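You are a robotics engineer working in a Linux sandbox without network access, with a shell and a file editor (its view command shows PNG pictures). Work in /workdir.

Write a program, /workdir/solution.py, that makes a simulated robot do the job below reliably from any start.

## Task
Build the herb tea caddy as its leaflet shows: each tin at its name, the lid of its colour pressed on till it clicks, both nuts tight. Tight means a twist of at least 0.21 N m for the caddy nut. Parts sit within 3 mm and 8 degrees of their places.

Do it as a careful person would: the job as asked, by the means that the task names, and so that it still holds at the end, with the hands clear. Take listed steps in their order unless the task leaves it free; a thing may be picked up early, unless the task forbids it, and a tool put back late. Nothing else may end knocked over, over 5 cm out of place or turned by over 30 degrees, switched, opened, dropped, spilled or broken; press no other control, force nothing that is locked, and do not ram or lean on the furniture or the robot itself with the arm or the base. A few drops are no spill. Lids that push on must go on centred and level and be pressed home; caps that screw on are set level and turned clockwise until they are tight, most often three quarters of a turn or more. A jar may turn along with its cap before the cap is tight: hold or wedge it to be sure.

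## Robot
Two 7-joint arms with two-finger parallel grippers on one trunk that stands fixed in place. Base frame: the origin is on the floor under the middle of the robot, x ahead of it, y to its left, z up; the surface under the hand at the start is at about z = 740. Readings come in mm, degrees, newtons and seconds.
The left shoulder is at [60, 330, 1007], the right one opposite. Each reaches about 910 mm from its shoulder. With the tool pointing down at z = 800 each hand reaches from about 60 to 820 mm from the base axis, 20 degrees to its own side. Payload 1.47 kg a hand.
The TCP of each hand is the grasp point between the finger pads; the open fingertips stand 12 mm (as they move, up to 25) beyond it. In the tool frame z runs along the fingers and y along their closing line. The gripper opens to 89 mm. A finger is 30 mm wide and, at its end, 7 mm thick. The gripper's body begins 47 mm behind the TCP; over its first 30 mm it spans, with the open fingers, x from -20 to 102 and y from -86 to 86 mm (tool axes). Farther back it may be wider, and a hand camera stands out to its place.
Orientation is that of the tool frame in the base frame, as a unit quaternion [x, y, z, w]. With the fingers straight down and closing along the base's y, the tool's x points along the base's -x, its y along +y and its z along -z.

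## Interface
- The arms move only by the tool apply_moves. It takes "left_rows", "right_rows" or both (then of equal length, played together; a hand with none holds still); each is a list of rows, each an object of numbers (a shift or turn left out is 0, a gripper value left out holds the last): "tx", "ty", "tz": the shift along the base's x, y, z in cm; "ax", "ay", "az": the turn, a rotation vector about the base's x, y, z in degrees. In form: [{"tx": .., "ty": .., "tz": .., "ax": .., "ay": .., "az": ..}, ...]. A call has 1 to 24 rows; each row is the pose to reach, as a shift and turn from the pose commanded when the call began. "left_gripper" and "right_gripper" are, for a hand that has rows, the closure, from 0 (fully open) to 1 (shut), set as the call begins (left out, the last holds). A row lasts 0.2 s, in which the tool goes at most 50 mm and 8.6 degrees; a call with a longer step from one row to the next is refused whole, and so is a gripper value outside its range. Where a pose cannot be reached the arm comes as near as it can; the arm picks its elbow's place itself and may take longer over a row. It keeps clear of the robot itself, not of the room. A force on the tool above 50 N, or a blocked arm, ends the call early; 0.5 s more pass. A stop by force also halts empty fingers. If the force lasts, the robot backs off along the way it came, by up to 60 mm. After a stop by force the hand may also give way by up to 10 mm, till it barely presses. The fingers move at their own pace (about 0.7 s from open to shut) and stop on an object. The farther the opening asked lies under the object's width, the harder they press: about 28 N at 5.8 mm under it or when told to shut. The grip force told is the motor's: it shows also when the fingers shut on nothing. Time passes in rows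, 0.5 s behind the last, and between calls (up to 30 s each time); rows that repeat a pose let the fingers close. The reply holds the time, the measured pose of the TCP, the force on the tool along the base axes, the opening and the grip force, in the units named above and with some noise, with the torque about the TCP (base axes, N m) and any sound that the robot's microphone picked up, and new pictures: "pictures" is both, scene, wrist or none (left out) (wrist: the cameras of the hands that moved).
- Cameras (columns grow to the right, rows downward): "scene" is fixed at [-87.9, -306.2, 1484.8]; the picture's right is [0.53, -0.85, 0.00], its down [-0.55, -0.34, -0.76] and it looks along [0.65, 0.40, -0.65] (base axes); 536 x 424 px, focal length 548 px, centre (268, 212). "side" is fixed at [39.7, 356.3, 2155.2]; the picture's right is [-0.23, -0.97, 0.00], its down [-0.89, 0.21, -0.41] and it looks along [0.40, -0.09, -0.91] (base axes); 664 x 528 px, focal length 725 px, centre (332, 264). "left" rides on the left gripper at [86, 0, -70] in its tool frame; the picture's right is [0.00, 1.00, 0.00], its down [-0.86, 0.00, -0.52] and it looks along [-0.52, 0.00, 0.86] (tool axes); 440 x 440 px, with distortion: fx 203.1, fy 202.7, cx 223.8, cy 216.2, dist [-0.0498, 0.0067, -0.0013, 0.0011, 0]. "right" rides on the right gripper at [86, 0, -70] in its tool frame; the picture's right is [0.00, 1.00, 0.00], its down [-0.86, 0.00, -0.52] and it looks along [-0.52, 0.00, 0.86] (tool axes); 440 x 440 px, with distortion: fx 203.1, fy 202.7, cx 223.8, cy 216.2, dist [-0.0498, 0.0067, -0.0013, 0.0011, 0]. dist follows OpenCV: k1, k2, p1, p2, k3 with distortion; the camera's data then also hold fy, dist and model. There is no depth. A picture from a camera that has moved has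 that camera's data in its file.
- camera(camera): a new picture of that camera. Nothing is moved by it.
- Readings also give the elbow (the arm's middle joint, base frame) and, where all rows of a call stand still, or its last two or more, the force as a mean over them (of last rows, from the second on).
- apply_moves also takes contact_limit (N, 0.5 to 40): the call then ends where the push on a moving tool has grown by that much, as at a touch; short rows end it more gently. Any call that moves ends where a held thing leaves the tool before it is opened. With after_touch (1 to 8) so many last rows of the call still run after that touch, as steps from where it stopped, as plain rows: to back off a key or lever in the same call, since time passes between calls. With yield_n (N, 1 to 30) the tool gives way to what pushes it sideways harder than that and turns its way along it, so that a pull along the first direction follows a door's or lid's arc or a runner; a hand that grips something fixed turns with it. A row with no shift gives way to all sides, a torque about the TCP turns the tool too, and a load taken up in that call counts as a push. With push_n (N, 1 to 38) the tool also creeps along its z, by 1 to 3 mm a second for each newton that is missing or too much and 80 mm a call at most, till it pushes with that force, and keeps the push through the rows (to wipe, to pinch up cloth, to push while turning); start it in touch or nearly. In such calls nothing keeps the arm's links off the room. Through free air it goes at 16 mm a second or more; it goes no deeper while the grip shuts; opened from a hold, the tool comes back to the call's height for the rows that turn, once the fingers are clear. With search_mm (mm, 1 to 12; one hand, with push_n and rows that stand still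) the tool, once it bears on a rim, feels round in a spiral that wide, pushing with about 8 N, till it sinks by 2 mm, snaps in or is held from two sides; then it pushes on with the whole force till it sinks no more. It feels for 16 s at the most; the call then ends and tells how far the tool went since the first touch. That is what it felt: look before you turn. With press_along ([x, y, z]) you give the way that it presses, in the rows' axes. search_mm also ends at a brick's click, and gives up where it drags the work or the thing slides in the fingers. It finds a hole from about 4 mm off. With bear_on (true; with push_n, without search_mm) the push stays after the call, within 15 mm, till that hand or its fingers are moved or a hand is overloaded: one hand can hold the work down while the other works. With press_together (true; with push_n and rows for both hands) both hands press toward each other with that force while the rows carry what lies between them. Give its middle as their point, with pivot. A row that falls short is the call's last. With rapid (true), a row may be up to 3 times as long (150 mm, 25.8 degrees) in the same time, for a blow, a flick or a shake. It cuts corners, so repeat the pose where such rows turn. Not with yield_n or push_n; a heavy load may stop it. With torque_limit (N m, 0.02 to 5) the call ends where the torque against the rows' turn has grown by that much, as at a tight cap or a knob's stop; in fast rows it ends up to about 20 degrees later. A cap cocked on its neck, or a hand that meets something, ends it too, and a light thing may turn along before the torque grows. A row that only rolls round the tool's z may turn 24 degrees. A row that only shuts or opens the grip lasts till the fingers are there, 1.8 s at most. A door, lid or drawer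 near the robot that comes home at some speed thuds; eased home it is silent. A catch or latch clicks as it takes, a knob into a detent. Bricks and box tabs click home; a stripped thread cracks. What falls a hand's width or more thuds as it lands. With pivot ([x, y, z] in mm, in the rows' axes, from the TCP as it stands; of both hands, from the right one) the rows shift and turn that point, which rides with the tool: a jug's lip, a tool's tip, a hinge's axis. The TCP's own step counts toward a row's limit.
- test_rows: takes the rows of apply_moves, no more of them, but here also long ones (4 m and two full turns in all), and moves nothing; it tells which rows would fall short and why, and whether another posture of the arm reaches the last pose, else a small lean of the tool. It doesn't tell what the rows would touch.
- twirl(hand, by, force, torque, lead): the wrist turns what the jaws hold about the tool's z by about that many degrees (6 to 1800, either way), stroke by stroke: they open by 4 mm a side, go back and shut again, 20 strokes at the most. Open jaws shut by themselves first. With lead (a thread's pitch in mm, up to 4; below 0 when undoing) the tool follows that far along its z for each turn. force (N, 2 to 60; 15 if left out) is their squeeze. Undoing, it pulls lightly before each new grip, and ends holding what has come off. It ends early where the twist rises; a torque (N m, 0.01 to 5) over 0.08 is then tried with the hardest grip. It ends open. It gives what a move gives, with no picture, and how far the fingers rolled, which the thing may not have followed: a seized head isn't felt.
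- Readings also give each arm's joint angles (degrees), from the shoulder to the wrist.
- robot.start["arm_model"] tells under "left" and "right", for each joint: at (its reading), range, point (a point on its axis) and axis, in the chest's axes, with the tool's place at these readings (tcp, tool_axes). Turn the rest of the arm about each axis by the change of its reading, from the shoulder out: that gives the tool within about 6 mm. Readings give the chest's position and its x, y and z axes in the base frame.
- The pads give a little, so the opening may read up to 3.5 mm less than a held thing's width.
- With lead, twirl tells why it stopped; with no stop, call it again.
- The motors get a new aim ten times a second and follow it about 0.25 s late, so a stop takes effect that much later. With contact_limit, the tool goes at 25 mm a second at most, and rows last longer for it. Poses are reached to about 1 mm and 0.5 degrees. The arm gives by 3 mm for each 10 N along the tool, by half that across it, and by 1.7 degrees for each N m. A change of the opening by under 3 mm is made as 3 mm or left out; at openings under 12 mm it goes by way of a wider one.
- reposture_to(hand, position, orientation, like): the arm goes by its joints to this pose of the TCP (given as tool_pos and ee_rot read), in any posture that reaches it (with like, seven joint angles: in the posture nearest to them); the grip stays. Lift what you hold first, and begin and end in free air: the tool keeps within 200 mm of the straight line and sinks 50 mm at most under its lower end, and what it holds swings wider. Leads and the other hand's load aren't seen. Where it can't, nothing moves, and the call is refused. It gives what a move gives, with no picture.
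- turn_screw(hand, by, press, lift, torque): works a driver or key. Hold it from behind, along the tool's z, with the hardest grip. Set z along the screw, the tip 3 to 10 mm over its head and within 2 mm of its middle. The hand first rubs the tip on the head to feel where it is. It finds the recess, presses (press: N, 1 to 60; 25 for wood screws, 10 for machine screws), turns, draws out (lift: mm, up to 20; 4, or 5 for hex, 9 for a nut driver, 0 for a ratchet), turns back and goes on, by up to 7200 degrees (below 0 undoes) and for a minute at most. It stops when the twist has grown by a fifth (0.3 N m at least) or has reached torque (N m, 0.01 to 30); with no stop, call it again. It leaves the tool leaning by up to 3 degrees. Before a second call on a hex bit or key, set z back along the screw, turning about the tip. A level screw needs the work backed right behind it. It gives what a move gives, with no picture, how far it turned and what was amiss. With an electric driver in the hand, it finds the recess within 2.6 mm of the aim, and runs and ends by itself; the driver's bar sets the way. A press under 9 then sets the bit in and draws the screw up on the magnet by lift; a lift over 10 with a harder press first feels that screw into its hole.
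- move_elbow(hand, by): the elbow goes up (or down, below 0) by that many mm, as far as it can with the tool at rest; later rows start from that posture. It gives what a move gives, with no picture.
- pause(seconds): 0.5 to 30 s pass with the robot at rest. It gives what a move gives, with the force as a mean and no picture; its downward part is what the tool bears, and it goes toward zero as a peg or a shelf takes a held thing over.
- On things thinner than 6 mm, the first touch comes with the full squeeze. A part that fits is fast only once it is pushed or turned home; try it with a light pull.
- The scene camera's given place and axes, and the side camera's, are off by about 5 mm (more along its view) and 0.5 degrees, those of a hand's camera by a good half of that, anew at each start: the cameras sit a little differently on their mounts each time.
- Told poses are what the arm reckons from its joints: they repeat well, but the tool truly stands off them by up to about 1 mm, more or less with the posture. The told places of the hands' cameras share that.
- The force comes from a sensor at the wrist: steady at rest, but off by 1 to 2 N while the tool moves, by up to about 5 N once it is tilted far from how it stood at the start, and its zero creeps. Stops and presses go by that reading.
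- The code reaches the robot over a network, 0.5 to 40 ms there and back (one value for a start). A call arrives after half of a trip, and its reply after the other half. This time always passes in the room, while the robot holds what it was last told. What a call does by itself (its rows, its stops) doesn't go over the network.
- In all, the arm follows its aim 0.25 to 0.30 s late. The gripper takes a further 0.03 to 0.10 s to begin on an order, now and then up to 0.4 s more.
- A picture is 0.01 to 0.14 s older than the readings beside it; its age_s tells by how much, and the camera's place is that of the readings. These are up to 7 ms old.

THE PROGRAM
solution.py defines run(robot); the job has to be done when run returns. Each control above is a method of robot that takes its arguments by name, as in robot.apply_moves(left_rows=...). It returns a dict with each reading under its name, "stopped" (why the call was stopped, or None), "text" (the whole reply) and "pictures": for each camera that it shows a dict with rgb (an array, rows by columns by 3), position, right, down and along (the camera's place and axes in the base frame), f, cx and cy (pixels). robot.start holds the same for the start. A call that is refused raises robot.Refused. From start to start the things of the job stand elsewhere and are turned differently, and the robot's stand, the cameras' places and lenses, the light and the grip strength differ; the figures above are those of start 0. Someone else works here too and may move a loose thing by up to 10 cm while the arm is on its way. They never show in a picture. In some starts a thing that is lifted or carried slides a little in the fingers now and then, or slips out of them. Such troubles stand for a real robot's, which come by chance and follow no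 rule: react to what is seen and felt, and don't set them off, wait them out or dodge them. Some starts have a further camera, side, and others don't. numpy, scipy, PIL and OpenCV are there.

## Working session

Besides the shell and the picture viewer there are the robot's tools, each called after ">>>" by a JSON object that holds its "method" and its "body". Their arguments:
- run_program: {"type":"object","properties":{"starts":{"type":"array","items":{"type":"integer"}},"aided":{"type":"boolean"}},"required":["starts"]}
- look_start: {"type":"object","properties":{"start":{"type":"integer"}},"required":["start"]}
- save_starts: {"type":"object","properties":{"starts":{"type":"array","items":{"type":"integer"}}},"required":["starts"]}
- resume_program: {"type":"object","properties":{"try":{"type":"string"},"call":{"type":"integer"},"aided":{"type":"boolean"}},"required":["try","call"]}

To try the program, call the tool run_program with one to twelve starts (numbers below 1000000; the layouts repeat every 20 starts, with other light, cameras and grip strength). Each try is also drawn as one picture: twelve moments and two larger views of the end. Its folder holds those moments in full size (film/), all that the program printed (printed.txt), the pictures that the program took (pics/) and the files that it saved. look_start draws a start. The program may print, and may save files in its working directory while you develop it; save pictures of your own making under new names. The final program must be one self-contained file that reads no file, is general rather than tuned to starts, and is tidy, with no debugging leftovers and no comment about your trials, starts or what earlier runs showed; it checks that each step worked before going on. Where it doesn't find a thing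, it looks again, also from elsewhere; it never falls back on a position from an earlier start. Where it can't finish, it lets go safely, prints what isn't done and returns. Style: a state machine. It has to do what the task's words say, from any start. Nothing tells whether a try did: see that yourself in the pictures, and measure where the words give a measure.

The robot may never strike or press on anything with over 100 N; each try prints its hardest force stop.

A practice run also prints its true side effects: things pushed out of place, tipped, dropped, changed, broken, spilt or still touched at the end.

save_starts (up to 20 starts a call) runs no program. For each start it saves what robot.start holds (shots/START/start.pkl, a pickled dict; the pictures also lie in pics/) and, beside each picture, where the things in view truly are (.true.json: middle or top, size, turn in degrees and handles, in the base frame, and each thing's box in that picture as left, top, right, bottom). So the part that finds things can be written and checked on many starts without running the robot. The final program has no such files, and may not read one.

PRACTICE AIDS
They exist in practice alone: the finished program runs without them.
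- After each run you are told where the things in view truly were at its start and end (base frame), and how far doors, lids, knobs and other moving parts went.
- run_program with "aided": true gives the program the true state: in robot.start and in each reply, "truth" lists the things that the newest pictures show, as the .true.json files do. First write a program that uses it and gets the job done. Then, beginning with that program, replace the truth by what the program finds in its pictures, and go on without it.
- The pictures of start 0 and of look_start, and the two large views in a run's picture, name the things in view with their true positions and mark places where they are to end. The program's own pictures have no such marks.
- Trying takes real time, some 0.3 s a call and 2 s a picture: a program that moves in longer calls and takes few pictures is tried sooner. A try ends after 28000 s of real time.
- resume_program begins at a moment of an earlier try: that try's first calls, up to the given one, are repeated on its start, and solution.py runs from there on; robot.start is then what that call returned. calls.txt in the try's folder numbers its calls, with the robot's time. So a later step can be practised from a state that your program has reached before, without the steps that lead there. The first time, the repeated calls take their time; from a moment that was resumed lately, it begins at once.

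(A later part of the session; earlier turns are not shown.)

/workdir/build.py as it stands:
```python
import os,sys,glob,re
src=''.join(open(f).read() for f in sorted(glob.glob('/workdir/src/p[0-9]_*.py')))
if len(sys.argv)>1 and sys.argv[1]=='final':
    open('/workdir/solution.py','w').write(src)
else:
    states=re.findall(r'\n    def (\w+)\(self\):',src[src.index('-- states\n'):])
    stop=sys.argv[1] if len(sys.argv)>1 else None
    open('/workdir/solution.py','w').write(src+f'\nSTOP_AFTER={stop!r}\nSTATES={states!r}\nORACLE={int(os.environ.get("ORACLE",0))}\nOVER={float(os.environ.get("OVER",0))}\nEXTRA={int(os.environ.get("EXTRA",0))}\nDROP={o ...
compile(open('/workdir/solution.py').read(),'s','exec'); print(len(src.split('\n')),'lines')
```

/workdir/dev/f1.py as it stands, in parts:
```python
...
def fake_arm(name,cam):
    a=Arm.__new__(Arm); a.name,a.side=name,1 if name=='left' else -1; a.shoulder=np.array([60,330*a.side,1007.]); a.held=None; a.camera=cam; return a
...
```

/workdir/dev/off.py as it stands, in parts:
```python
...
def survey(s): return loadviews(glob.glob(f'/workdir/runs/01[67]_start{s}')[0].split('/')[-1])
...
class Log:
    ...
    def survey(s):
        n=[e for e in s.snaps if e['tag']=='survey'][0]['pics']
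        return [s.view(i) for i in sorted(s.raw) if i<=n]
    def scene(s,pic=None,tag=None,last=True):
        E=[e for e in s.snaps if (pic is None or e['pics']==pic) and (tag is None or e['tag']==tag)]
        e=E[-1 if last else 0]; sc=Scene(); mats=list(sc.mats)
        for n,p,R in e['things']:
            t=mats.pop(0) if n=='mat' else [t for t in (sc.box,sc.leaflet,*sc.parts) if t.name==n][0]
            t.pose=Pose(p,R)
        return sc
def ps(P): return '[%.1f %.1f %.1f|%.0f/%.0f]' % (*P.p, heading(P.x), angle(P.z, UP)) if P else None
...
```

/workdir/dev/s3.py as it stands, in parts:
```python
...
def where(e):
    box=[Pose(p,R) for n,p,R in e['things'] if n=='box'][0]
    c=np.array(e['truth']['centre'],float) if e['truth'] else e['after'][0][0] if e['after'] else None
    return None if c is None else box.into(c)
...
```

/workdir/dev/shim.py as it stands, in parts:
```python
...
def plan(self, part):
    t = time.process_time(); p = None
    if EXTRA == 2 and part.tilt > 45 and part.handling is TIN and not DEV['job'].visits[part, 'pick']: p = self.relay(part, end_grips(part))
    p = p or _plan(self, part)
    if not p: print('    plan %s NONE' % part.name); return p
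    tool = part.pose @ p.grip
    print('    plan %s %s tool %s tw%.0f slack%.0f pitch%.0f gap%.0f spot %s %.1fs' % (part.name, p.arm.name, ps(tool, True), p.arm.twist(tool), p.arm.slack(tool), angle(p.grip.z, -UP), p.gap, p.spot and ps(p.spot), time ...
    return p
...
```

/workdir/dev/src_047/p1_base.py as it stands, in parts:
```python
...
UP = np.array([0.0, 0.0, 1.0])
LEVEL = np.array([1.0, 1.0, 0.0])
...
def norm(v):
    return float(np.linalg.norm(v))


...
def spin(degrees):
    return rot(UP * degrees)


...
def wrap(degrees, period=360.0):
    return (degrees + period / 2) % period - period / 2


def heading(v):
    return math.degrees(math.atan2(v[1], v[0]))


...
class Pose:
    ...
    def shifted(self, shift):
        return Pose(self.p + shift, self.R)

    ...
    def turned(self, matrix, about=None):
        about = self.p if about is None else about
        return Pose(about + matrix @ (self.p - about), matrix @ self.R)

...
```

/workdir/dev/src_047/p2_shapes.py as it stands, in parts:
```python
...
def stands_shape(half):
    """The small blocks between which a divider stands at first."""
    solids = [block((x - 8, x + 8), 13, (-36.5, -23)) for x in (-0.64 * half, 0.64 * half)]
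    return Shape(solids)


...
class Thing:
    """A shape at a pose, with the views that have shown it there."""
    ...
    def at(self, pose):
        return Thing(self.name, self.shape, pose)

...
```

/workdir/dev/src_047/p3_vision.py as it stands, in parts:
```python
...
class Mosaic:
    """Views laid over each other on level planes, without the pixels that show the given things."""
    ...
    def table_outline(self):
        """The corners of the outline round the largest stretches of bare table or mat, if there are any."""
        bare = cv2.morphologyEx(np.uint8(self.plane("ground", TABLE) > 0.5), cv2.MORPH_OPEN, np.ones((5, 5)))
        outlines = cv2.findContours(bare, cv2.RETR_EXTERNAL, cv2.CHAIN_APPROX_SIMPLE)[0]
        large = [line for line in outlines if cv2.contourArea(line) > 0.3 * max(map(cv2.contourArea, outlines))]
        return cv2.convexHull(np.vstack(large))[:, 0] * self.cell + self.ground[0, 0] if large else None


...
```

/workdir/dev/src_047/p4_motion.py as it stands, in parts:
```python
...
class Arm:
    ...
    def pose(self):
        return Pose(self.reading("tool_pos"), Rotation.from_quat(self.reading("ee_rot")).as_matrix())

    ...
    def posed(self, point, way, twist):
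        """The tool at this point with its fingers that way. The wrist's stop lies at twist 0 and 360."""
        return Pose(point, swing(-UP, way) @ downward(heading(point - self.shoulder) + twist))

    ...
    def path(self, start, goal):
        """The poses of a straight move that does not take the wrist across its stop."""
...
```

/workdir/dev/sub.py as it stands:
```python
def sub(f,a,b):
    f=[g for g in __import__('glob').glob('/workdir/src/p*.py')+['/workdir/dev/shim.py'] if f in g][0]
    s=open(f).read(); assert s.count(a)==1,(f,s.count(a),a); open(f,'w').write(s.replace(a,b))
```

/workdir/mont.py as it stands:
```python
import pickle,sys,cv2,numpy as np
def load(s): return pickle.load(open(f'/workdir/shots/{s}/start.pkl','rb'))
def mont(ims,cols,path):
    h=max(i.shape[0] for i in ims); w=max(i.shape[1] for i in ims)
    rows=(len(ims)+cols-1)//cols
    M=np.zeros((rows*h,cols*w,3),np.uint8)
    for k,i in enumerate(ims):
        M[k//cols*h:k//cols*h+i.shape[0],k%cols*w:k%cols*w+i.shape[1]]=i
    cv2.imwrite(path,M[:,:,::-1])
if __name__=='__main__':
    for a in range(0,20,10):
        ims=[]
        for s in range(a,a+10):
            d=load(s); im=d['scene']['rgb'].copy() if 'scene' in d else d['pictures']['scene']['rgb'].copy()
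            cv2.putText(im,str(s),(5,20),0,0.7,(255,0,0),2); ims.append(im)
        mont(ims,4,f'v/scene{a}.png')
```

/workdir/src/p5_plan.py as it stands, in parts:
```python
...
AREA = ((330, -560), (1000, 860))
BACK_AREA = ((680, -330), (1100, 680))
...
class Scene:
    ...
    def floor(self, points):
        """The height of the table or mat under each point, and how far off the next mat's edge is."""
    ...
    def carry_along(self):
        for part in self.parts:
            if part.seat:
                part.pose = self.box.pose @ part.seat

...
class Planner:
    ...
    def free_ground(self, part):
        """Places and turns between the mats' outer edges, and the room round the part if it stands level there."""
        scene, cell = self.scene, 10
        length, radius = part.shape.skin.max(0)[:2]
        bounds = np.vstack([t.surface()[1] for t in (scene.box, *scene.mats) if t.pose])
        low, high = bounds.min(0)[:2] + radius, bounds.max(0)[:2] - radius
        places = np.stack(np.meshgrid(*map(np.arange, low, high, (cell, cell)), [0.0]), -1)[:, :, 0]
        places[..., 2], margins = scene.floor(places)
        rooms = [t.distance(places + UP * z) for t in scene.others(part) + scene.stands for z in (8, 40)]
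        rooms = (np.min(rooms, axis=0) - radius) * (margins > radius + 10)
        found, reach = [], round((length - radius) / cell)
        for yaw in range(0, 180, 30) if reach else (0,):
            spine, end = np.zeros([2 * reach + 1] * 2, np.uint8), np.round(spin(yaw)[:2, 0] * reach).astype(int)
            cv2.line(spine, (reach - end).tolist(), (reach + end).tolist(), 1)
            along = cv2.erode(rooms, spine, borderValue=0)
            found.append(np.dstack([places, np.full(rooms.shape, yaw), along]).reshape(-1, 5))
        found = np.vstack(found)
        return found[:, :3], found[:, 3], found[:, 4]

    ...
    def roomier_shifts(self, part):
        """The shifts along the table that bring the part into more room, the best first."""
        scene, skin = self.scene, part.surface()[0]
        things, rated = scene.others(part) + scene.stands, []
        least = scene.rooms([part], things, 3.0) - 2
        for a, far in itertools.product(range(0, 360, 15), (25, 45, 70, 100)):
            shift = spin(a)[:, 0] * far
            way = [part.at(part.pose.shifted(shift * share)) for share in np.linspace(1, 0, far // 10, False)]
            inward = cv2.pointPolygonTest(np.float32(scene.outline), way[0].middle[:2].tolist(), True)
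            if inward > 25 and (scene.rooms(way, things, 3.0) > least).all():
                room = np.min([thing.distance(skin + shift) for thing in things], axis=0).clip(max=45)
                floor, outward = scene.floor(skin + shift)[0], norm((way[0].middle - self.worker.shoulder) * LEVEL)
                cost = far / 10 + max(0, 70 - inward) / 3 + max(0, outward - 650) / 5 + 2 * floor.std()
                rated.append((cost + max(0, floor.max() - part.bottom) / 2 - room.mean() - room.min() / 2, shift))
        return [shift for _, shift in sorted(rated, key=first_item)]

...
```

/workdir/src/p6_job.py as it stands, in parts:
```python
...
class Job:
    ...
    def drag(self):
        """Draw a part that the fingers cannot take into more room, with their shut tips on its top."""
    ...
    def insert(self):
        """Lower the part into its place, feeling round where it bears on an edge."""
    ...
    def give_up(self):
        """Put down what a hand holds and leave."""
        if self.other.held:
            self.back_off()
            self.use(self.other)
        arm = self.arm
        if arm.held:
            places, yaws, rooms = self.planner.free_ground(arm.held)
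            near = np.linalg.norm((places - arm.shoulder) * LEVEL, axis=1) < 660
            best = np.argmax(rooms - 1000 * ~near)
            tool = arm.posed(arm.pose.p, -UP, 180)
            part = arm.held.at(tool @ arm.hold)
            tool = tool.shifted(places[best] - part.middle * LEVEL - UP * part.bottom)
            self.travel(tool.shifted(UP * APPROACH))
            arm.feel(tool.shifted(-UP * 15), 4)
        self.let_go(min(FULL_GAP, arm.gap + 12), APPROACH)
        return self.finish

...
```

View /workdir/runs/049_start6/film.png

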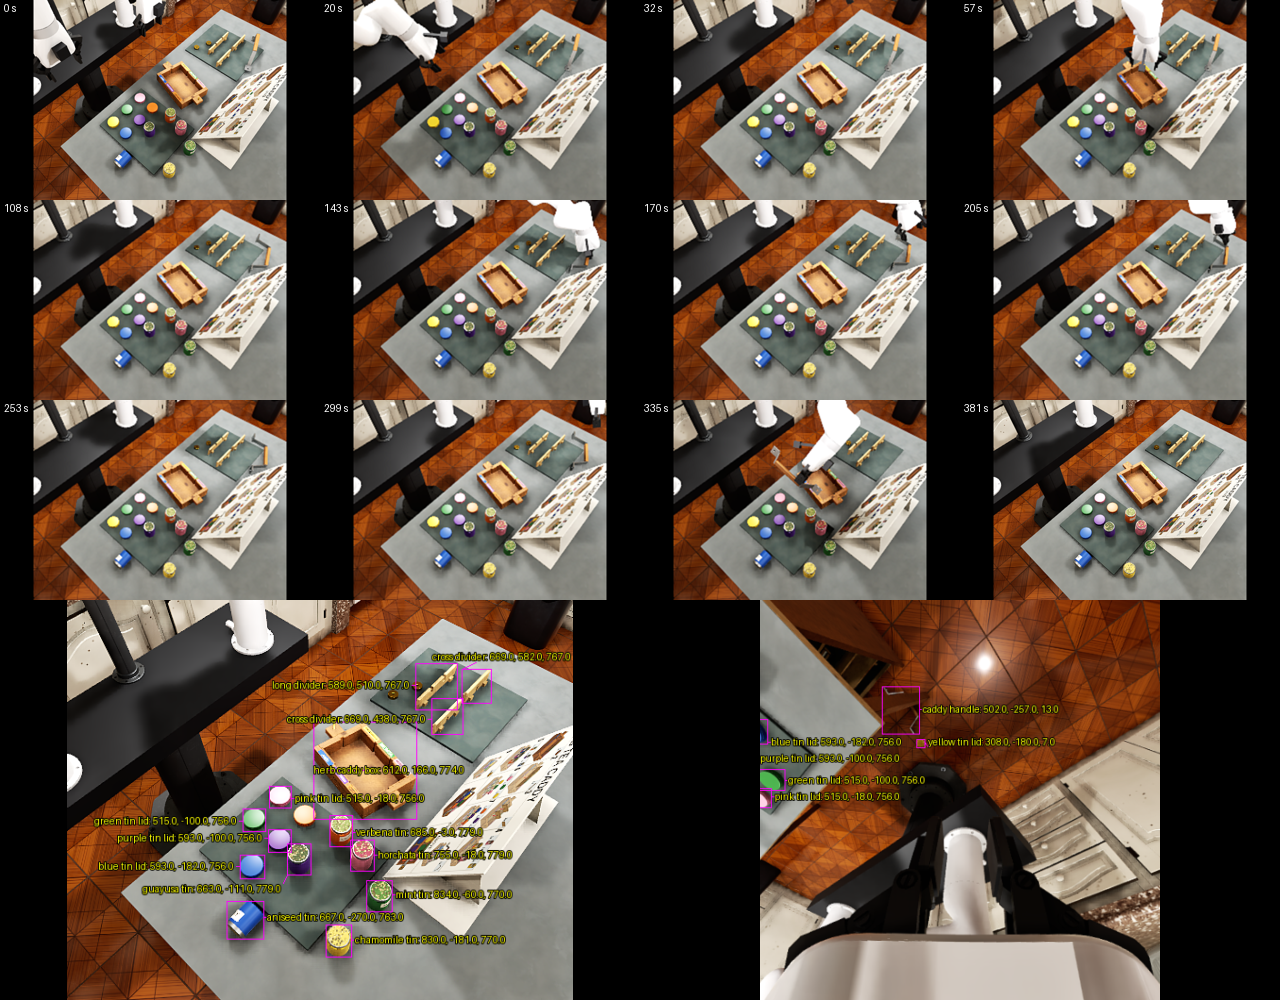

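```bash
cd /workdir; sed -n '/toppled/,$p' runs/049_start6/printed.txt | cut -c1-200 | sed -n '150,260p' | grep -v "^ *$"
```

```text
      #134 l n7  -> [779.0 679.2 840.3|-62.5/20.4] F[0.2, 0.4, -1.4] T-0.02 g16.8/28 
  CARRY: handle  (call 134, pic 40, clock 329, cpu 125)
  HOLD_OUT: handle  (call 134, pic 40, clock 329, cpu 125)
    refit handle v41(1) FAIL e0.13 c0.89 d[0. 0. 0.] r[0. 0. 0.] -> [817.6 639.0 820.1|117.4/69.6]
        true handle d[-0.5  1.4 -2.1] tilt-7(77) yaw0.4 MISS
      #136 l n22  -> [614.6 22.0 957.7|179.8/47.0] F[0.2, 0.0, -0.4] T-0.02 g16.4/28  J[ -21.   42.   50.   87.   18.   60. -164.]
  LOCATE: handle  (call 136, pic 41, clock 334, cpu 126)
    plan handle right tool [561.0 -5.4 964.8|-0.4/46.6] tw141 slack140 pitch0 gap38 spot None 0.0s
      #137 r n0 {'hand': 'right', 'by': 300} -> [299.8 -519.4 1059.6|-38.4/0.1] F[0.5, 0.3, 0.0] T0.00 g88.8/0 right hand out of reach, approached as far as the arm can: row 1
      #138 r n0 {'hand': 'right', 'position': [580.0, -330.0, 1007.0], 'like': [0, 20, 0, 95, 0, 65, 0], 'orientation': [1.0, -6.123233995736766e-17, 0.0, 0.0]} -> [581.2 -328.4 1006.9|-0.0/0.3] F[0.3
      #139 r n8 {'right_gripper': 0.57} -> [572.8 -56.1 1013.2|-0.3/46.9] F[-0.4, -0.5, 0.3] T-0.07 g38.4/0 
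    refit handle v42(1) ok e0.80 c0.84 d[-2.1 -2.  -1.5] r[ 7.  -0.8 -1.6] -> [557.7 -2.4 958.6|-0.3/53.3]
        true handle d[-0.2 -1.1  1.1] tilt-1(54) yaw-0.3 
    plan handle right tool [558.8 -7.9 962.8|-0.3/53.3] tw140 slack161 pitch0 gap38 spot None 0.0s
      #141 r n3 {'right_gripper': 0.57} -> [568.4 -64.3 1004.7|-0.7/53.3] F[-0.6, -0.4, 0.3] T-0.09 g38.4/0 
    refit handle v43(1) ok e0.70 c0.78 d[-1.2  2.4 -3.2] r[ 0.3 -0.2 -0.8] -> [556.5 -0.1 955.4|-1.0/53.6]
        true handle d[ 0.1  2.5 -2. ] tilt-0(54) yaw-1.0 
    plan handle right tool [557.4 -5.6 959.5|-1.0/53.6] tw139 slack166 pitch0 gap38 spot None 0.0s
      #143 r n2 {'right_gripper': 0.57} -> [566.1 -61.8 1001.7|-1.1/53.6] F[-0.6, -0.5, 0.5] T-0.09 g38.4/0 
    refit handle v44(1) ok e0.78 c0.78 d[-0.2  0.9 -0.4] r[ 0.3  0.2 -0.4] -> [556.3 0.9 954.9|-1.2/53.9]
        true handle d[-1.   3.6 -2.2] tilt-0(54) yaw-1.2 MISS
  PICK: handle  (call 144, pic 44, clock 341, cpu 126)
      #145 r n4  -> [562.4 -37.4 982.7|-1.0/54.0] F[-0.6, -0.3, 0.6] T-0.09 g38.4/0 
      #146 r n11 {'contact_limit': 4} -> [556.4 -4.8 959.5|-1.0/54.0] F[-0.5, -0.6, 0.6] T-0.09 g38.4/0 
    refit handle v45(1) ok e0.74 c0.76 d[ 0.4 -2.5  1.5] r[0.1 0.2 0.1] -> [556.7 -1.6 956.5|-1.1/54.1]
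        true handle d[-0.7  1.2 -0.5] tilt0(54) yaw-1.1 
      #148 r n2 {'contact_limit': 4} -> [557.7 -8.1 960.5|-1.1/54.0] F[-0.4, -0.4, 0.4] T-0.07 g38.4/0 
      #149 r n2 {'right_gripper': 1.0} -> [557.6 -7.8 960.7|-1.0/54.0] F[-0.6, 0.0, 1.4] T-0.05 g17.9/28 
  TAKE_OVER: handle  (call 149, pic 45, clock 348, cpu 126)
      #150 l n2 {'left_gripper': 0.64} -> [615.0 22.3 957.5|179.8/46.8] F[-0.1, 0.0, 0.6] T0.00 g32.8/0  J[ -21.   42.   50.   87.   18.   60. -164.]
      #151 l n7  -> [627.0 72.4 1005.5|179.9/46.8] F[-0.1, -0.2, 0.4] T0.00 g32.8/0  J[ -26.   40.   51.   81.   18.   70. -163.]
      #152 l n22  -> [388.4 399.0 1044.4|-28.1/12.8] F[-0.3, -0.2, 0.3] T0.01 g32.8/0 
      #153 l n11  -> [299.6 519.9 1059.9|38.1/0.2] F[0.1, -0.1, 0.4] T-0.01 g32.8/0 
  CARRY: handle  (call 153, pic 45, clock 359, cpu 126)
  SET_ASIDE: handle  (call 153, pic 45, clock 359, cpu 126)
  !!TROUBLE there is no room to set it down
handle: there is no room to set it down
  RECOVER: handle  (call 153, pic 45, clock 359, cpu 126)
      #154 r n2  -> [557.6 -7.9 960.2|-1.1/53.9] F[-0.7, -0.5, 0.4] T-0.11 g17.9/28 
  SET_ASIDE: handle  (call 154, pic 45, clock 360, cpu 126)
  !!TROUBLE there is no room to set it down
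handle: there is no room to set it down
  RECOVER: handle  (call 154, pic 45, clock 360, cpu 126)
      #155 r n2  -> [557.6 -7.9 960.2|-1.1/53.9] F[-0.7, -0.5, 0.5] T-0.10 g17.9/28 
  CARRY: handle  (call 155, pic 45, clock 361, cpu 126)
  SET_ASIDE: handle  (call 155, pic 45, clock 361, cpu 126)
  !!TROUBLE there is no room to set it down
handle: there is no room to set it down
  RECOVER: handle  (call 155, pic 45, clock 361, cpu 126)
      #156 r n2  -> [557.6 -7.9 960.2|-1.1/53.9] F[-0.6, -0.5, 0.4] T-0.10 g17.9/28 
  SET_ASIDE: handle  (call 156, pic 45, clock 362, cpu 126)
  !!TROUBLE there is no room to set it down
handle: there is no room to set it down
  RECOVER: handle  (call 156, pic 45, clock 362, cpu 126)
      #157 r n2  -> [557.6 -7.9 960.2|-1.1/53.9] F[-0.7, -0.5, 0.5] T-0.11 g17.9/28 
  CARRY: handle  (call 157, pic 45, clock 363, cpu 126)
  SET_ASIDE: handle  (call 157, pic 45, clock 363, cpu 126)
  !!TROUBLE there is no room to set it down
handle: there is no room to set it down
  RECOVER: handle  (call 157, pic 45, clock 363, cpu 126)
      #158 r n2  -> [557.6 -7.9 960.2|-1.1/53.9] F[-0.6, -0.4, 0.5] T-0.09 g17.9/28 
  SET_ASIDE: handle  (call 158, pic 45, clock 364, cpu 126)
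  !!TROUBLE there is no room to set it down
handle: there is no room to set it down
  RECOVER: handle  (call 158, pic 45, clock 364, cpu 126)
      #159 r n2  -> [557.6 -7.9 960.2|-1.1/53.9] F[-0.7, -0.4, 0.5] T-0.10 g17.9/28 
  CARRY: handle  (call 159, pic 45, clock 365, cpu 126)
  SET_ASIDE: handle  (call 159, pic 45, clock 365, cpu 126)
  !!TROUBLE there is no room to set it down
handle: there is no room to set it down
  RECOVER: handle  (call 159, pic 45, clock 365, cpu 126)
      #160 r n2  -> [557.6 -7.9 960.2|-1.1/53.9] F[-0.7, -0.7, 0.5] T-0.11 g17.9/27 
  SET_ASIDE: handle  (call 160, pic 45, clock 366, cpu 126)
  !!TROUBLE there is no room to set it down
handle: there is no room to set it down
  GIVE_UP: handle  (call 160, pic 45, clock 366, cpu 126)
      #161 r n13  -> [489.1 -210.3 909.0|32.8/0.1] F[0.3, 0.4, 0.0] T0.00 g17.9/28 
      #162 r n22 {'contact_limit': 4} -> [489.9 -210.4 855.5|32.8/0.2] F[0.4, 0.4, -0.2] T0.00 g17.9/28 
      #163 r n13 {'contact_limit': 4} -> [490.5 -210.2 851.7|32.9/0.5] F[-0.4, -0.1, 0.5] T-0.01 g17.9/28 stopped in row 4 (right hand): TOUCH
      #164 r n2 {'right_gripper': 0.66} -> [490.2 -211.1 851.8|32.9/0.3] F[0.1, 0.4, 0.1] T0.00 g30.4/0 heard: thud, thud, thud
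      #165 r n7  -> [489.8 -210.6 922.3|32.8/0.3] F[0.0, 0.4, 0.0] T0.00 g30.4/0 
  FINISH: handle  (call 165, pic 45, clock 378, cpu 127)
      #166 r n12  -> [300.3 -520.5 1060.4|-38.4/0.3] F[0.0, 0.5, 0.2] T-0.01 g30.4/0 
Not done: handle
mount left [ 78.7  -1.9 -62.8]
mount right [ 86.    0.4 -72.3]
J [ 76.9  74.9  50.8 161.2  60.2  90.8 163.7] rss 407 MB
SUMMARY calls 166 pics 45 clock 381 cpu 127 searches 6; skipped None; miss None; not done ['handle']; troubles ['TOPPLE', 'handle/locate: toppled', 'handle/set_aside: there is no room to set it down',
```

```bash
cd /workdir; sed -n '/toppled/,$p' runs/049_start10/printed.txt | cut -c1-200 | grep -E "LOCATE|DRAG|plan|find|push_n|TOUCH|TROUBLE|NEAR" | head -70; sed -n 308,335p src/p5_plan.py
```

```text
  !!TROUBLE toppled
    find handle e0.78 c0.95 [855.9 682.4 747.9|113.2/95.8] 6s
        NEAR true handle at box [-16.4 468.6 -36.7] tilt 95 yaw 113 found
  LOCATE: handle  (call 50, pic 17, clock 123, cpu 82)
    plan handle NONE
  DRAG: handle  (call 50, pic 17, clock 123, cpu 82)
      #55 l n15 {'contact_limit': 2.5} -> [844.7 676.6 786.1|23.8/45.0] F[1.0, -0.3, 1.5] T0.13 g0.0/22 stopped in row 14 (left hand): TOUCH
      #56 l n9 {'push_n': 4} -> [826.0 659.5 786.5|23.7/45.4] F[2.7, 1.3, 3.8] T0.14 g0.0/22 
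    find handle e0.80 c0.96 [839.8 669.1 747.5|116.0/96.2] 7s
        NEAR true handle at box [-23.5 448.6 -36.7] tilt 95 yaw 116 found
  LOCATE: handle  (call 66, pic 21, clock 163, cpu 90)
    plan handle NONE
  DRAG: handle  (call 66, pic 21, clock 163, cpu 90)
      #71 l n15 {'contact_limit': 2.5} -> [826.5 662.7 786.4|23.7/45.0] F[-0.2, -1.3, 0.5] T0.14 g0.0/23 stopped in row 13 (left hand): TOUCH
      #72 l n9 {'push_n': 4} -> [820.5 687.3 786.0|23.8/45.2] F[-0.9, -2.6, 3.6] T0.13 g0.0/22 
    find handle e0.82 c0.96 [829.7 691.6 747.7|117.8/95.9] 7s
        NEAR true handle at box [-42.  464.2 -36.7] tilt 95 yaw 118 found
  LOCATE: handle  (call 79, pic 25, clock 198, cpu 98)
    plan handle NONE
  DRAG: handle  (call 79, pic 25, clock 198, cpu 98)
      #84 l n15 {'contact_limit': 2.5} -> [794.2 734.2 783.5|96.1/45.1] F[0.2, -0.5, 1.5] T0.14 g0.0/21 stopped in row 14 (left hand): TOUCH
      #85 l n9 {'push_n': 4} -> [803.5 710.1 783.8|96.1/45.2] F[-1.4, -1.1, 4.2] T0.10 g0.0/22 
    find handle e0.84 c0.96 [840.0 671.0 747.5|117.1/96.2] 6s
        NEAR true handle at box [-24.  449.5 -36.7] tilt 95 yaw 117 found
  LOCATE: handle  (call 93, pic 29, clock 234, cpu 105)
    plan handle NONE
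  DRAG: handle  (call 93, pic 29, clock 234, cpu 105)
      #98 l n15 {'contact_limit': 2.5} -> [801.9 712.0 784.1|94.5/44.9] F[0.0, -1.0, 0.0] T0.11 g0.0/22 stopped in row 13 (left hand): TOUCH
      #99 l n9 {'push_n': 4} -> [789.3 735.2 783.9|94.7/45.4] F[-0.1, -0.1, 4.1] T0.12 g0.0/23 
    find handle e0.81 c0.96 [828.9 693.9 747.4|117.9/96.2] 6s
        NEAR true handle at box [-42.9 466.  -36.7] tilt 95 yaw 118 found
  LOCATE: handle  (call 109, pic 33, clock 273, cpu 112)
    plan handle NONE
  DRAG: handle  (call 109, pic 33, clock 273, cpu 112)
      #114 l n15 {'contact_limit': 2.5} -> [836.0 647.4 786.5|22.2/45.0] F[0.6, -0.6, -0.2] T0.09 g0.0/22 stopped in row 11 (left hand): TOUCH
      #115 l n9 {'push_n': 4} -> [849.9 626.5 786.4|22.1/45.5] F[-0.6, -1.1, 3.7] T0.10 g0.0/23 
    find handle e0.82 c0.97 [837.2 672.9 747.8|115.4/96.3] 6s
        NEAR true handle at box [-28.  450.9 -36.7] tilt 95 yaw 115 found
  LOCATE: handle  (call 122, pic 37, clock 307, cpu 119)
    plan handle NONE
  !!TROUBLE there is no way to take it
    find handle e0.82 c0.95 [837.5 673.2 747.5|115.4/96.0] 6s
        NEAR true handle at box [-28.  450.9 -36.7] tilt 95 yaw 115 found
  LOCATE: handle  (call 130, pic 40, clock 331, cpu 125)
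    plan handle NONE
  !!TROUBLE there is no way to take it
    find handle e0.83 c0.96 [837.3 672.9 747.7|115.4/96.3] 7s
        NEAR true handle at box [-28.  450.9 -36.7] tilt 95 yaw 115 found
  LOCATE: handle  (call 138, pic 43, clock 354, cpu 133)
    plan handle NONE
  !!TROUBLE there is no way to take it
    find handle e0.83 c0.96 [837.4 672.7 747.4|115.4/96.2] 6s
        NEAR true handle at box [-28.  450.9 -36.7] tilt 95 yaw 115 found
  LOCATE: handle  (call 146, pic 46, clock 378, cpu 139)
    plan handle NONE
  !!TROUBLE there is no way to take it
    find handle e0.82 c0.97 [837.2 672.9 747.9|115.5/96.1] 7s
        NEAR true handle at box [-28.  450.9 -36.7] tilt 95 yaw 115 found
  LOCATE: handle  (call 154, pic 49, clock 400, cpu 147)
    plan handle NONE
  !!TROUBLE there is no way to take it
    find handle e0.81 c0.96 [837.0 673.1 747.7|115.5/96.1] 8s
        NEAR true handle at box [-28.  450.9 -36.7] tilt 95 yaw 115 found
  LOCATE: handle  (call 162, pic 52, clock 425, cpu 155)
    plan handle NONE
  !!TROUBLE there is no way to take it
    find handle e0.81 c0.96 [837.1 673.2 747.1|115.5/96.2] 7s
        NEAR true handle at box [-28.  450.9 -36.7] tilt 95 yaw 115 found
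  LOCATE: handle  (call 170, pic 55, clock 450, cpu 163)
    plan handle NONE
    """Grips with which the part can be stood on the table, with their costs."""
    width = part.shape.width
    if part.handling is TIN:
        return [(lean ** 2 / 100 + extra, grip_at(width, depth, 8, lean))
                for lean in range(-56, 57, 8) for depth, extra in ((28, 0), (15, 8))]
    grips = [(lean ** 2 / 30, top_grip(part, lean)) for lean in range(-16, 17, 8)]
    return grips + [(20, grip_at(width, 2, 1.2, s * 45)) for s in SIGNS if part.shape.round and part.tilt > 30]


def end_grips(part):
    """Grips by the two ends of a lying tin, with their costs."""
    length = part.shape.height
    return [(0, grip_at(length, length / 2, 8, 0, roll=s * 90)) for s in SIGNS if part.handling is TIN]


def by_ends(part, hold):
    return part.handling is TIN and abs(hold.z[1]) > 0.6


def low_grips(part):
    """Grips that leave the part's top free for the other hand, with their costs."""
    shape, leans = part.shape, (0, -8, 8)
    if not shape.round:
        length, thickness, depth = shape.solids[0].half
        slope = math.radians(part.tilt - 90)
        beyond = thickness * math.cos(slope) + depth * abs(math.sin(slope)) - 1.5
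        rolls, offsets = (0,) if shape.slots else part.handling.rolls, np.linspace(12 - length, length - 12, 15)
        return [(3 * abs(lean) + 4 * abs(roll) + abs(abs(offset) - 50) / 3,
```

```bash
cd /workdir; export OMP_NUM_THREADS=1 OPENBLAS_NUM_THREADS=1; ls dev | tr '\n' ' '; cat dev/sub.py; grep -n "def stands_shape" -A12 src/p2_shapes.py; grep -n "def handle_shape" -A22 src/p2_shapes.py; grep -ln "Planner(" dev/*.py | tail -3
```

```text
all1.pkl all10.pkl all13.pkl all16.pkl all18.pkl all19.pkl all2.pkl all3.pkl all5.pkl all6.pkl all8.pkl all9.pkl c1.py chk.py e1.py e10.py e11.py e2.py e3.py e4.py e5.py e6.py e7.py e8.py e9.py f1.py f2.py f3.py fing.py found1.pkl found10.pkl found13.pkl found16.pkl found18.pkl found19.pkl found2.pkl found3.pkl found5.pkl found6.pkl found8.pkl found9.pkl h1.py h2.py h3.py hh.py inhand.py ins.py ls44.py m1.py m2.py m3.py m4.py m5.py m6.py m7.py m8.py mk3.py n1.py n152.py n2.py near.pkl nuts.py off.py p3.py pairs.py raw.py res.py s1.py s2.py s3.py shim.py show.py show2.py src_022 src_029 src_035 src_040 src_043 src_044 src_045 src_046 src_047 sub.py sv.py t1.py t2.py t3.py times.py v3.py x1.py x2.py x3.py x4.py x5.py xarm.py xlib.py def sub(f,a,b):
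    f=[g for g in __import__('glob').glob('/workdir/src/p*.py')+['/workdir/dev/shim.py'] if f in g][0]
    s=open(f).read(); assert s.count(a)==1,(f,s.count(a),a); open(f,'w').write(s.replace(a,b))
205:def stands_shape(half):
206-    """The small blocks between which a divider stands at first."""
207-    solids = [block((x - 8, x + 8), 13, (-36.5, -23)) for x in (-0.64 * half, 0.64 * half)]
208-    return Shape(solids)
209-
210-
211-@functools.cache
212-def hand_shape(gap, whole):
213-    """The hand in the tool's frame. It is whole with the wrist and the camera."""
214-    tip, side = tip_length(gap), gap / 2
215-    solids = []
216-    for s in SIGNS:
217-        solids += [block(15, (s * side, s * (side + 7)), (tip - 8, tip)),
164:def handle_shape():
165-    grip, foot = block(66, 9, (-15.6, 0)), -76.0
166-    solids, marks = [grip], []
167-    for s in SIGNS:
168-        solids += [block((s * 100, s * 136), 16, (-82, foot)),
169-                   Solid((s * 85.2, 0, -39.6), (2, 8.6, 39), turn=(0, -s * 21.3, 0))]
170-        marks += [rectangle((s * 100, s * 136), (-16, 16), foot, 4),
171-                  rectangle((s * 100, s * 136), (-16, 16), -82, 6),
172-                  ring(3.3, foot, 10, s * STUD_X)]
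173-        marks += [line((s * x, -8.6, -2.5), (s * x, 8.6, -2.5), 4) for x in (66.3, 71.3)]
174-        marks += [line((-64, s * 9, z), (64, s * 9, z), 7) for z in (-1.5, -14.5)]
175-        marks += [line((s * (101 - inward), t * 8.6, foot), (s * (72.5 - inward), t * 8.6, -3), 7)
176-                  for t in SIGNS for inward in (0, 5.2)]
177-    rests = [(UPRIGHT, 180, 0), ((95, 0, 0), 360, 8), ((180, 0, 0), 180, 0)]
178-    shape = Shape(solids, marks, [("beech", grip)], rests, 18.0)
179-    shape.spots += [("plain", steel.skin(10, edges=False)) for steel in solids[1:]]
180-    return shape
181-
182-
183-def leaflet_shape():
184-    """A card that leans back, toward its x. Its origin is the middle of its lower edge."""
185-    card = Pose(R=rot((0, 30, 0)))
186-
dev/n152.py
dev/p3.py
dev/t3.py
```

```bash
cd /workdir; export OMP_NUM_THREADS=1 OPENBLAS_NUM_THREADS=1; cat dev/n152.py | head -40; cat dev/p3.py | head -30
```

```text
exec(open('/workdir/dev/off.py').read())
import json,re
R='/workdir/runs/043_start152/'
def pic(n):
    d=json.load(open(R+f'pics/{n}.json')); d['rgb']=cv2.imread(R+f'pics/{n}.png')[:,:,::-1].copy(); return d
def P(d): return Pose(d['position'],Rotation.from_matrix(np.array([d['right'],d['down'],d['along']]).T).as_matrix())
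M=Pose([86,0,-70],Rotation.from_matrix(np.array([[0,1,0],[-.856,0,-.517],[-.517,0,.856]]).T).as_matrix())
D=[pic(n+'_left') for n in ('312','315','317')]; cam=Camera(D[0],P(D[0])@M.inverse())
cam.take_balance([pic(n+'_left')['rgb'] for n in ('021','024','026','028','031','033')])
V=[View(cam,d['rgb'],P(d)@M.inverse(),88.8) for d in D]
sc=Scene(); sc.box.pose=Pose([627.6,219,789.7],spin(152.1))
calibrate(cam,[sc.box],V,SLIDING); print(ps(sc.box.pose),cam.mount.p)
for p in sc.parts[:7]: p.seat=p.place
sc.carry_along(); part=sc.parts[7]; part.disturbed=True
t=time.time(); print(sc.find_near(part,V,np.array([641,246,760.])),ps(part.pose),part.middle,evidence(part,V,sc.others(part)),time.time()-t)
mont([crop(v,sc.others(),part.middle,400,3.5) for v in V],3,'/tmp/a.png')
exec(open('/workdir/dev/f1.py').read().split('\n',1)[1].split('def setup')[0]); exec('def show'+open('/workdir/dev/f1.py').read().split('def show')[1].split('def chain')[0])
sc.mats[0].pose=Pose([628.4,512.7,749.2],spin(-2.3)); sc.mats[1].pose=Pose([630,-102.7,749.2],spin(4.9))
show(Planner(sc,fake_arm('left',cam),fake_arm('right',cam)),part)
# plans for the fallen parts of near.pkl at their reference poses
import sys; pat=sys.argv[1] if len(sys.argv)>1 else '.'; sys.argv=sys.argv[:1]
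exec(open('/workdir/dev/s3.py').read())
exec(open('/workdir/dev/f1.py').read().split('\n',1)[1].split('def setup')[0])
exec('def show'+open('/workdir/dev/f1.py').read().split('def show')[1].split('if 0:')[0])
def planned(k):
    e,sc,part,V=case(k); part.pose=Pose(*e['after'][0])
    for p in sc.parts[:sc.parts.index(part)]: p.done=True
    if not hasattr(planned,k[:3]):
        first=Log('044_start'+k[:3]).scene(tag='survey'); setattr(planned,k[:3],[Thing("stands", stands_shape(p.shape.solids[0].half[0]), p.pose) for p in first.parts[:3]])
    sc.stands=getattr(planned,k[:3])
    return e,sc,part,V,Planner(sc,fake_arm('left',V[0].camera),fake_arm('right',V[0].camera))
if __name__=='__main__' and pat!='none':
  for k,e in D.items():
    if not re.search(pat,k+' '+e['name']) or not e['after'] or where(e)[2]<-100: continue
    e,sc,part,V,pl=planned(k); t=time.time(); p=pl.plan(part)
    b=pl.blocker(part,p)
    if not p or p.cost>100 or b or pat!='.': print(k,part.name,sc.box.pose.into(part.middle).round(),'t%.0f'%part.tilt,'blocker',b and b.name,p and '%s cost %.0f w%.0f gap%.0f slant %.0f spot %s'%(p.arm.name,p.cost,p.grip.width,p.gap,angle((part.pose@p.grip).z,-UP),bool(p.spot)),'%.0fs'%(time.time()-t),flush=True)
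```

```bash
cd /workdir; export OMP_NUM_THREADS=1 OPENBLAS_NUM_THREADS=1; cat > dev/d1.py <<'E'
exec(open('/workdir/dev/off.py').read())
exec(open('/workdir/dev/f1.py').read().split('\n',1)[1].split('def setup')[0])
for run,pic,clear in (('049_start10',17,1),('049_start6',17,1),('047_start173',135,0)):
    L=Log(run); first=L.scene(tag='survey'); sc=L.scene(pic=pic)
    sc.stands=[Thing("stands", stands_shape(p.shape.solids[0].half[0]), p.pose) for p in first.parts[:3]]
    sc.outline=Mosaic(L.survey(), [], (AREA[0], np.maximum(AREA[1], BACK_AREA[1])), 3.0).table_outline()
    part=sc.parts[15]
    for p in sc.parts[:15]: p.done=True; p.seat=p.place
    sc.carry_along(); cam=L.cams['left']
    pl=Planner(sc,fake_arm('left',cam),fake_arm('right',cam))
    print(run,ps(part.pose),'mats',[ps(m.pose) for m in sc.mats], sc.outline.round().tolist())
    for k in range(6):
        p=pl.plan(part)
        if p: print('  plan',p.arm.name,ps(part.pose@p.grip),p.cost); break
        d=pl.drag(part)
        if not d: print('  no drag'); break
        arm,tool,shift=d; print('  drag',ps(tool),shift, 'out %.0f'%norm((part.middle-arm.shoulder)*LEVEL))
        part.shunned.append(tool.shifted(shift)); part.pose=part.pose.shifted(shift)
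E
python dev/d1.py
```

```text
049_start10 [855.9 682.4 747.9|113/96] mats ['[641.1 572.2 748.9|1/0]', '[634.5 -47.8 750.6|0/0]'] [[1032.0, -350.0], [1098.0, -347.0], [1098.0, 715.0], [993.0, 850.0], [429.0, 850.0], [426.0, 847.0], [423.0, 619.0], [423.0, 583.0], [426.0, -347.0], [438.0, -350.0]]
  drag [842.8 676.7 786.2|24/135] [-17.7 -17.7   0. ] out 863
  drag [825.1 659.1 786.2|23/135] [ 0. 25.  0.] out 839
  drag [806.2 729.0 786.9|78/135] [ -0. -25.   0.] out 850
  drag [806.2 704.2 786.9|76/135] [ 0. 25.  0.] out 839
  drag [842.8 642.9 786.1|22/135] [ -0. -25.   0.] out 850
  drag [826.6 658.1 787.2|51/135] [ 21.7 -12.5   0. ] out 839
049_start6 [840.8 617.0 747.3|110/96] mats ['[634.2 510.2 749.2|0/0]', '[634.4 -97.9 750.4|0/1]'] [[942.0, -401.0], [1098.0, -398.0], [1098.0, 715.0], [1095.0, 718.0], [999.0, 802.0], [909.0, 802.0], [426.0, 799.0], [426.0, -398.0], [435.0, -401.0]]
  drag [833.6 601.9 783.6|-61/150] [ 0. 25.  0.] out 824
  drag [828.9 622.8 781.9|-61/135] [ -0. -25.   0.] out 833
  drag [819.1 623.4 781.9|103/135] [ 0. 25.  0.] out 824
  drag [849.0 584.7 783.4|-63/150] [ -0. -25.   0.] out 833
  drag [811.8 653.8 786.0|23/135] [ 0. 25.  0.] out 824
  drag [812.2 680.4 787.1|-2/135] [ 0. 25.  0.] out 833
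047_start173 [845.8 663.4 748.9|134/97] mats ['[629.5 519.9 749.1|2/0]', '[633.1 -97.7 750.9|0/1]'] [[576.0, -401.0], [1098.0, -398.0], [1098.0, 715.0], [1014.0, 799.0], [429.0, 799.0], [426.0, 796.0], [423.0, 454.0], [423.0, -80.0], [426.0, -398.0], [498.0, -401.0]]
  drag [834.1 655.5 787.5|23/135] [-67.6  18.1   0. ] out 846
  plan left [731.3 711.4 770.4|-46/166] 130.6459966652083
```

```bash
cd /workdir; export OMP_NUM_THREADS=1 OPENBLAS_NUM_THREADS=1; cat > /tmp/e.py <<'E'
import sys; sys.path.insert(0,'dev')
from sub import sub
sub('p5',"""                cost = far / 10 + max(0, 70 - inward) / 3 + max(0, outward - 650) / 5 + 2 * floor.std()
""","""                cost = far / 10 + max(0, 70 - inward) / 3 + max(0, (outward - 650) / 5, outward - 750) + 2 * floor.std()
""")
sub('p5',"""        rooms = (np.min(rooms, axis=0) - radius) * (margins > radius + 10)
""","""        rooms = np.minimum(np.min(rooms, axis=0) - radius, np.where(margins > radius + 10, math.inf, 0))
""")
sub('p5',"along = cv2.erode(rooms, spine, borderValue=0)","along = cv2.erode(rooms, spine, borderValue=-100)")
sub('p6',"""            tool = arm.posed(arm.pose.p, -UP, 180)
            part = arm.held.at(tool @ arm.hold)
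            tool = tool.shifted(places[best] - part.middle * LEVEL - UP * part.bottom)
""","""            tool = arm.posed(places[best], -UP, 180)
            tool = tool.turned(spin(wrap(yaws[best] - heading(tool.x), 180) * (not arm.held.shape.round)))
            part = arm.held.at(tool @ arm.hold)
            tool = tool.shifted(places[best] - part.middle * LEVEL - UP * part.bottom)
""")
E
python /tmp/e.py; python dev/d1.py
```

```text
049_start10 [855.9 682.4 747.9|113/96] mats ['[641.1 572.2 748.9|1/0]', '[634.5 -47.8 750.6|0/0]'] [[1032.0, -350.0], [1098.0, -347.0], [1098.0, 715.0], [993.0, 850.0], [429.0, 850.0], [426.0, 847.0], [423.0, 619.0], [423.0, 583.0], [426.0, -347.0], [438.0, -350.0]]
  drag [842.8 676.7 786.2|24/135] [-100.    0.    0.] out 863
  drag [752.6 675.2 783.9|-53/165] [ 12.5 -21.7   0. ] out 772
  drag [744.3 699.4 787.0|28/150] [-12.5  21.7   0. ] out 774
  drag [770.1 633.6 783.9|-57/165] [ 12.5 -21.7   0. ] out 772
  drag [775.2 610.2 786.8|-28/135] [-17.7  17.7   0. ] out 774
  drag [725.2 721.3 787.5|74/150] [ 0. 25.  0.] out 766
049_start6 [840.8 617.0 747.3|110/96] mats ['[634.2 510.2 749.2|0/0]', '[634.4 -97.9 750.4|0/1]'] [[942.0, -401.0], [1098.0, -398.0], [1098.0, 715.0], [1095.0, 718.0], [999.0, 802.0], [909.0, 802.0], [426.0, 799.0], [426.0, -398.0], [435.0, -401.0]]
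  drag [834.3 614.5 786.5|20/150] [-70.   0.   0.] out 824
  drag [771.2 617.3 785.3|22/165] [-6.5 24.1  0. ] out 759
  plan left [733.4 687.1 769.1|110/166] 175.70256777583086
047_start173 [845.8 663.4 748.9|134/97] mats ['[629.5 519.9 749.1|2/0]', '[633.1 -97.7 750.9|0/1]'] [[576.0, -401.0], [1098.0, -398.0], [1098.0, 715.0], [1014.0, 799.0], [429.0, 799.0], [426.0, 796.0], [423.0, 454.0], [423.0, -80.0], [426.0, -398.0], [498.0, -401.0]]
  drag [834.1 655.5 787.5|23/135] [-100.    0.    0.] out 846
  plan left [700.9 695.3 768.5|-46/173] 93.87580628492977
```

```bash
cd /workdir; export OMP_NUM_THREADS=1 OPENBLAS_NUM_THREADS=1; EXTRA=3 ONLY=divider,handle python build.py
```

```text
2310 lines
```

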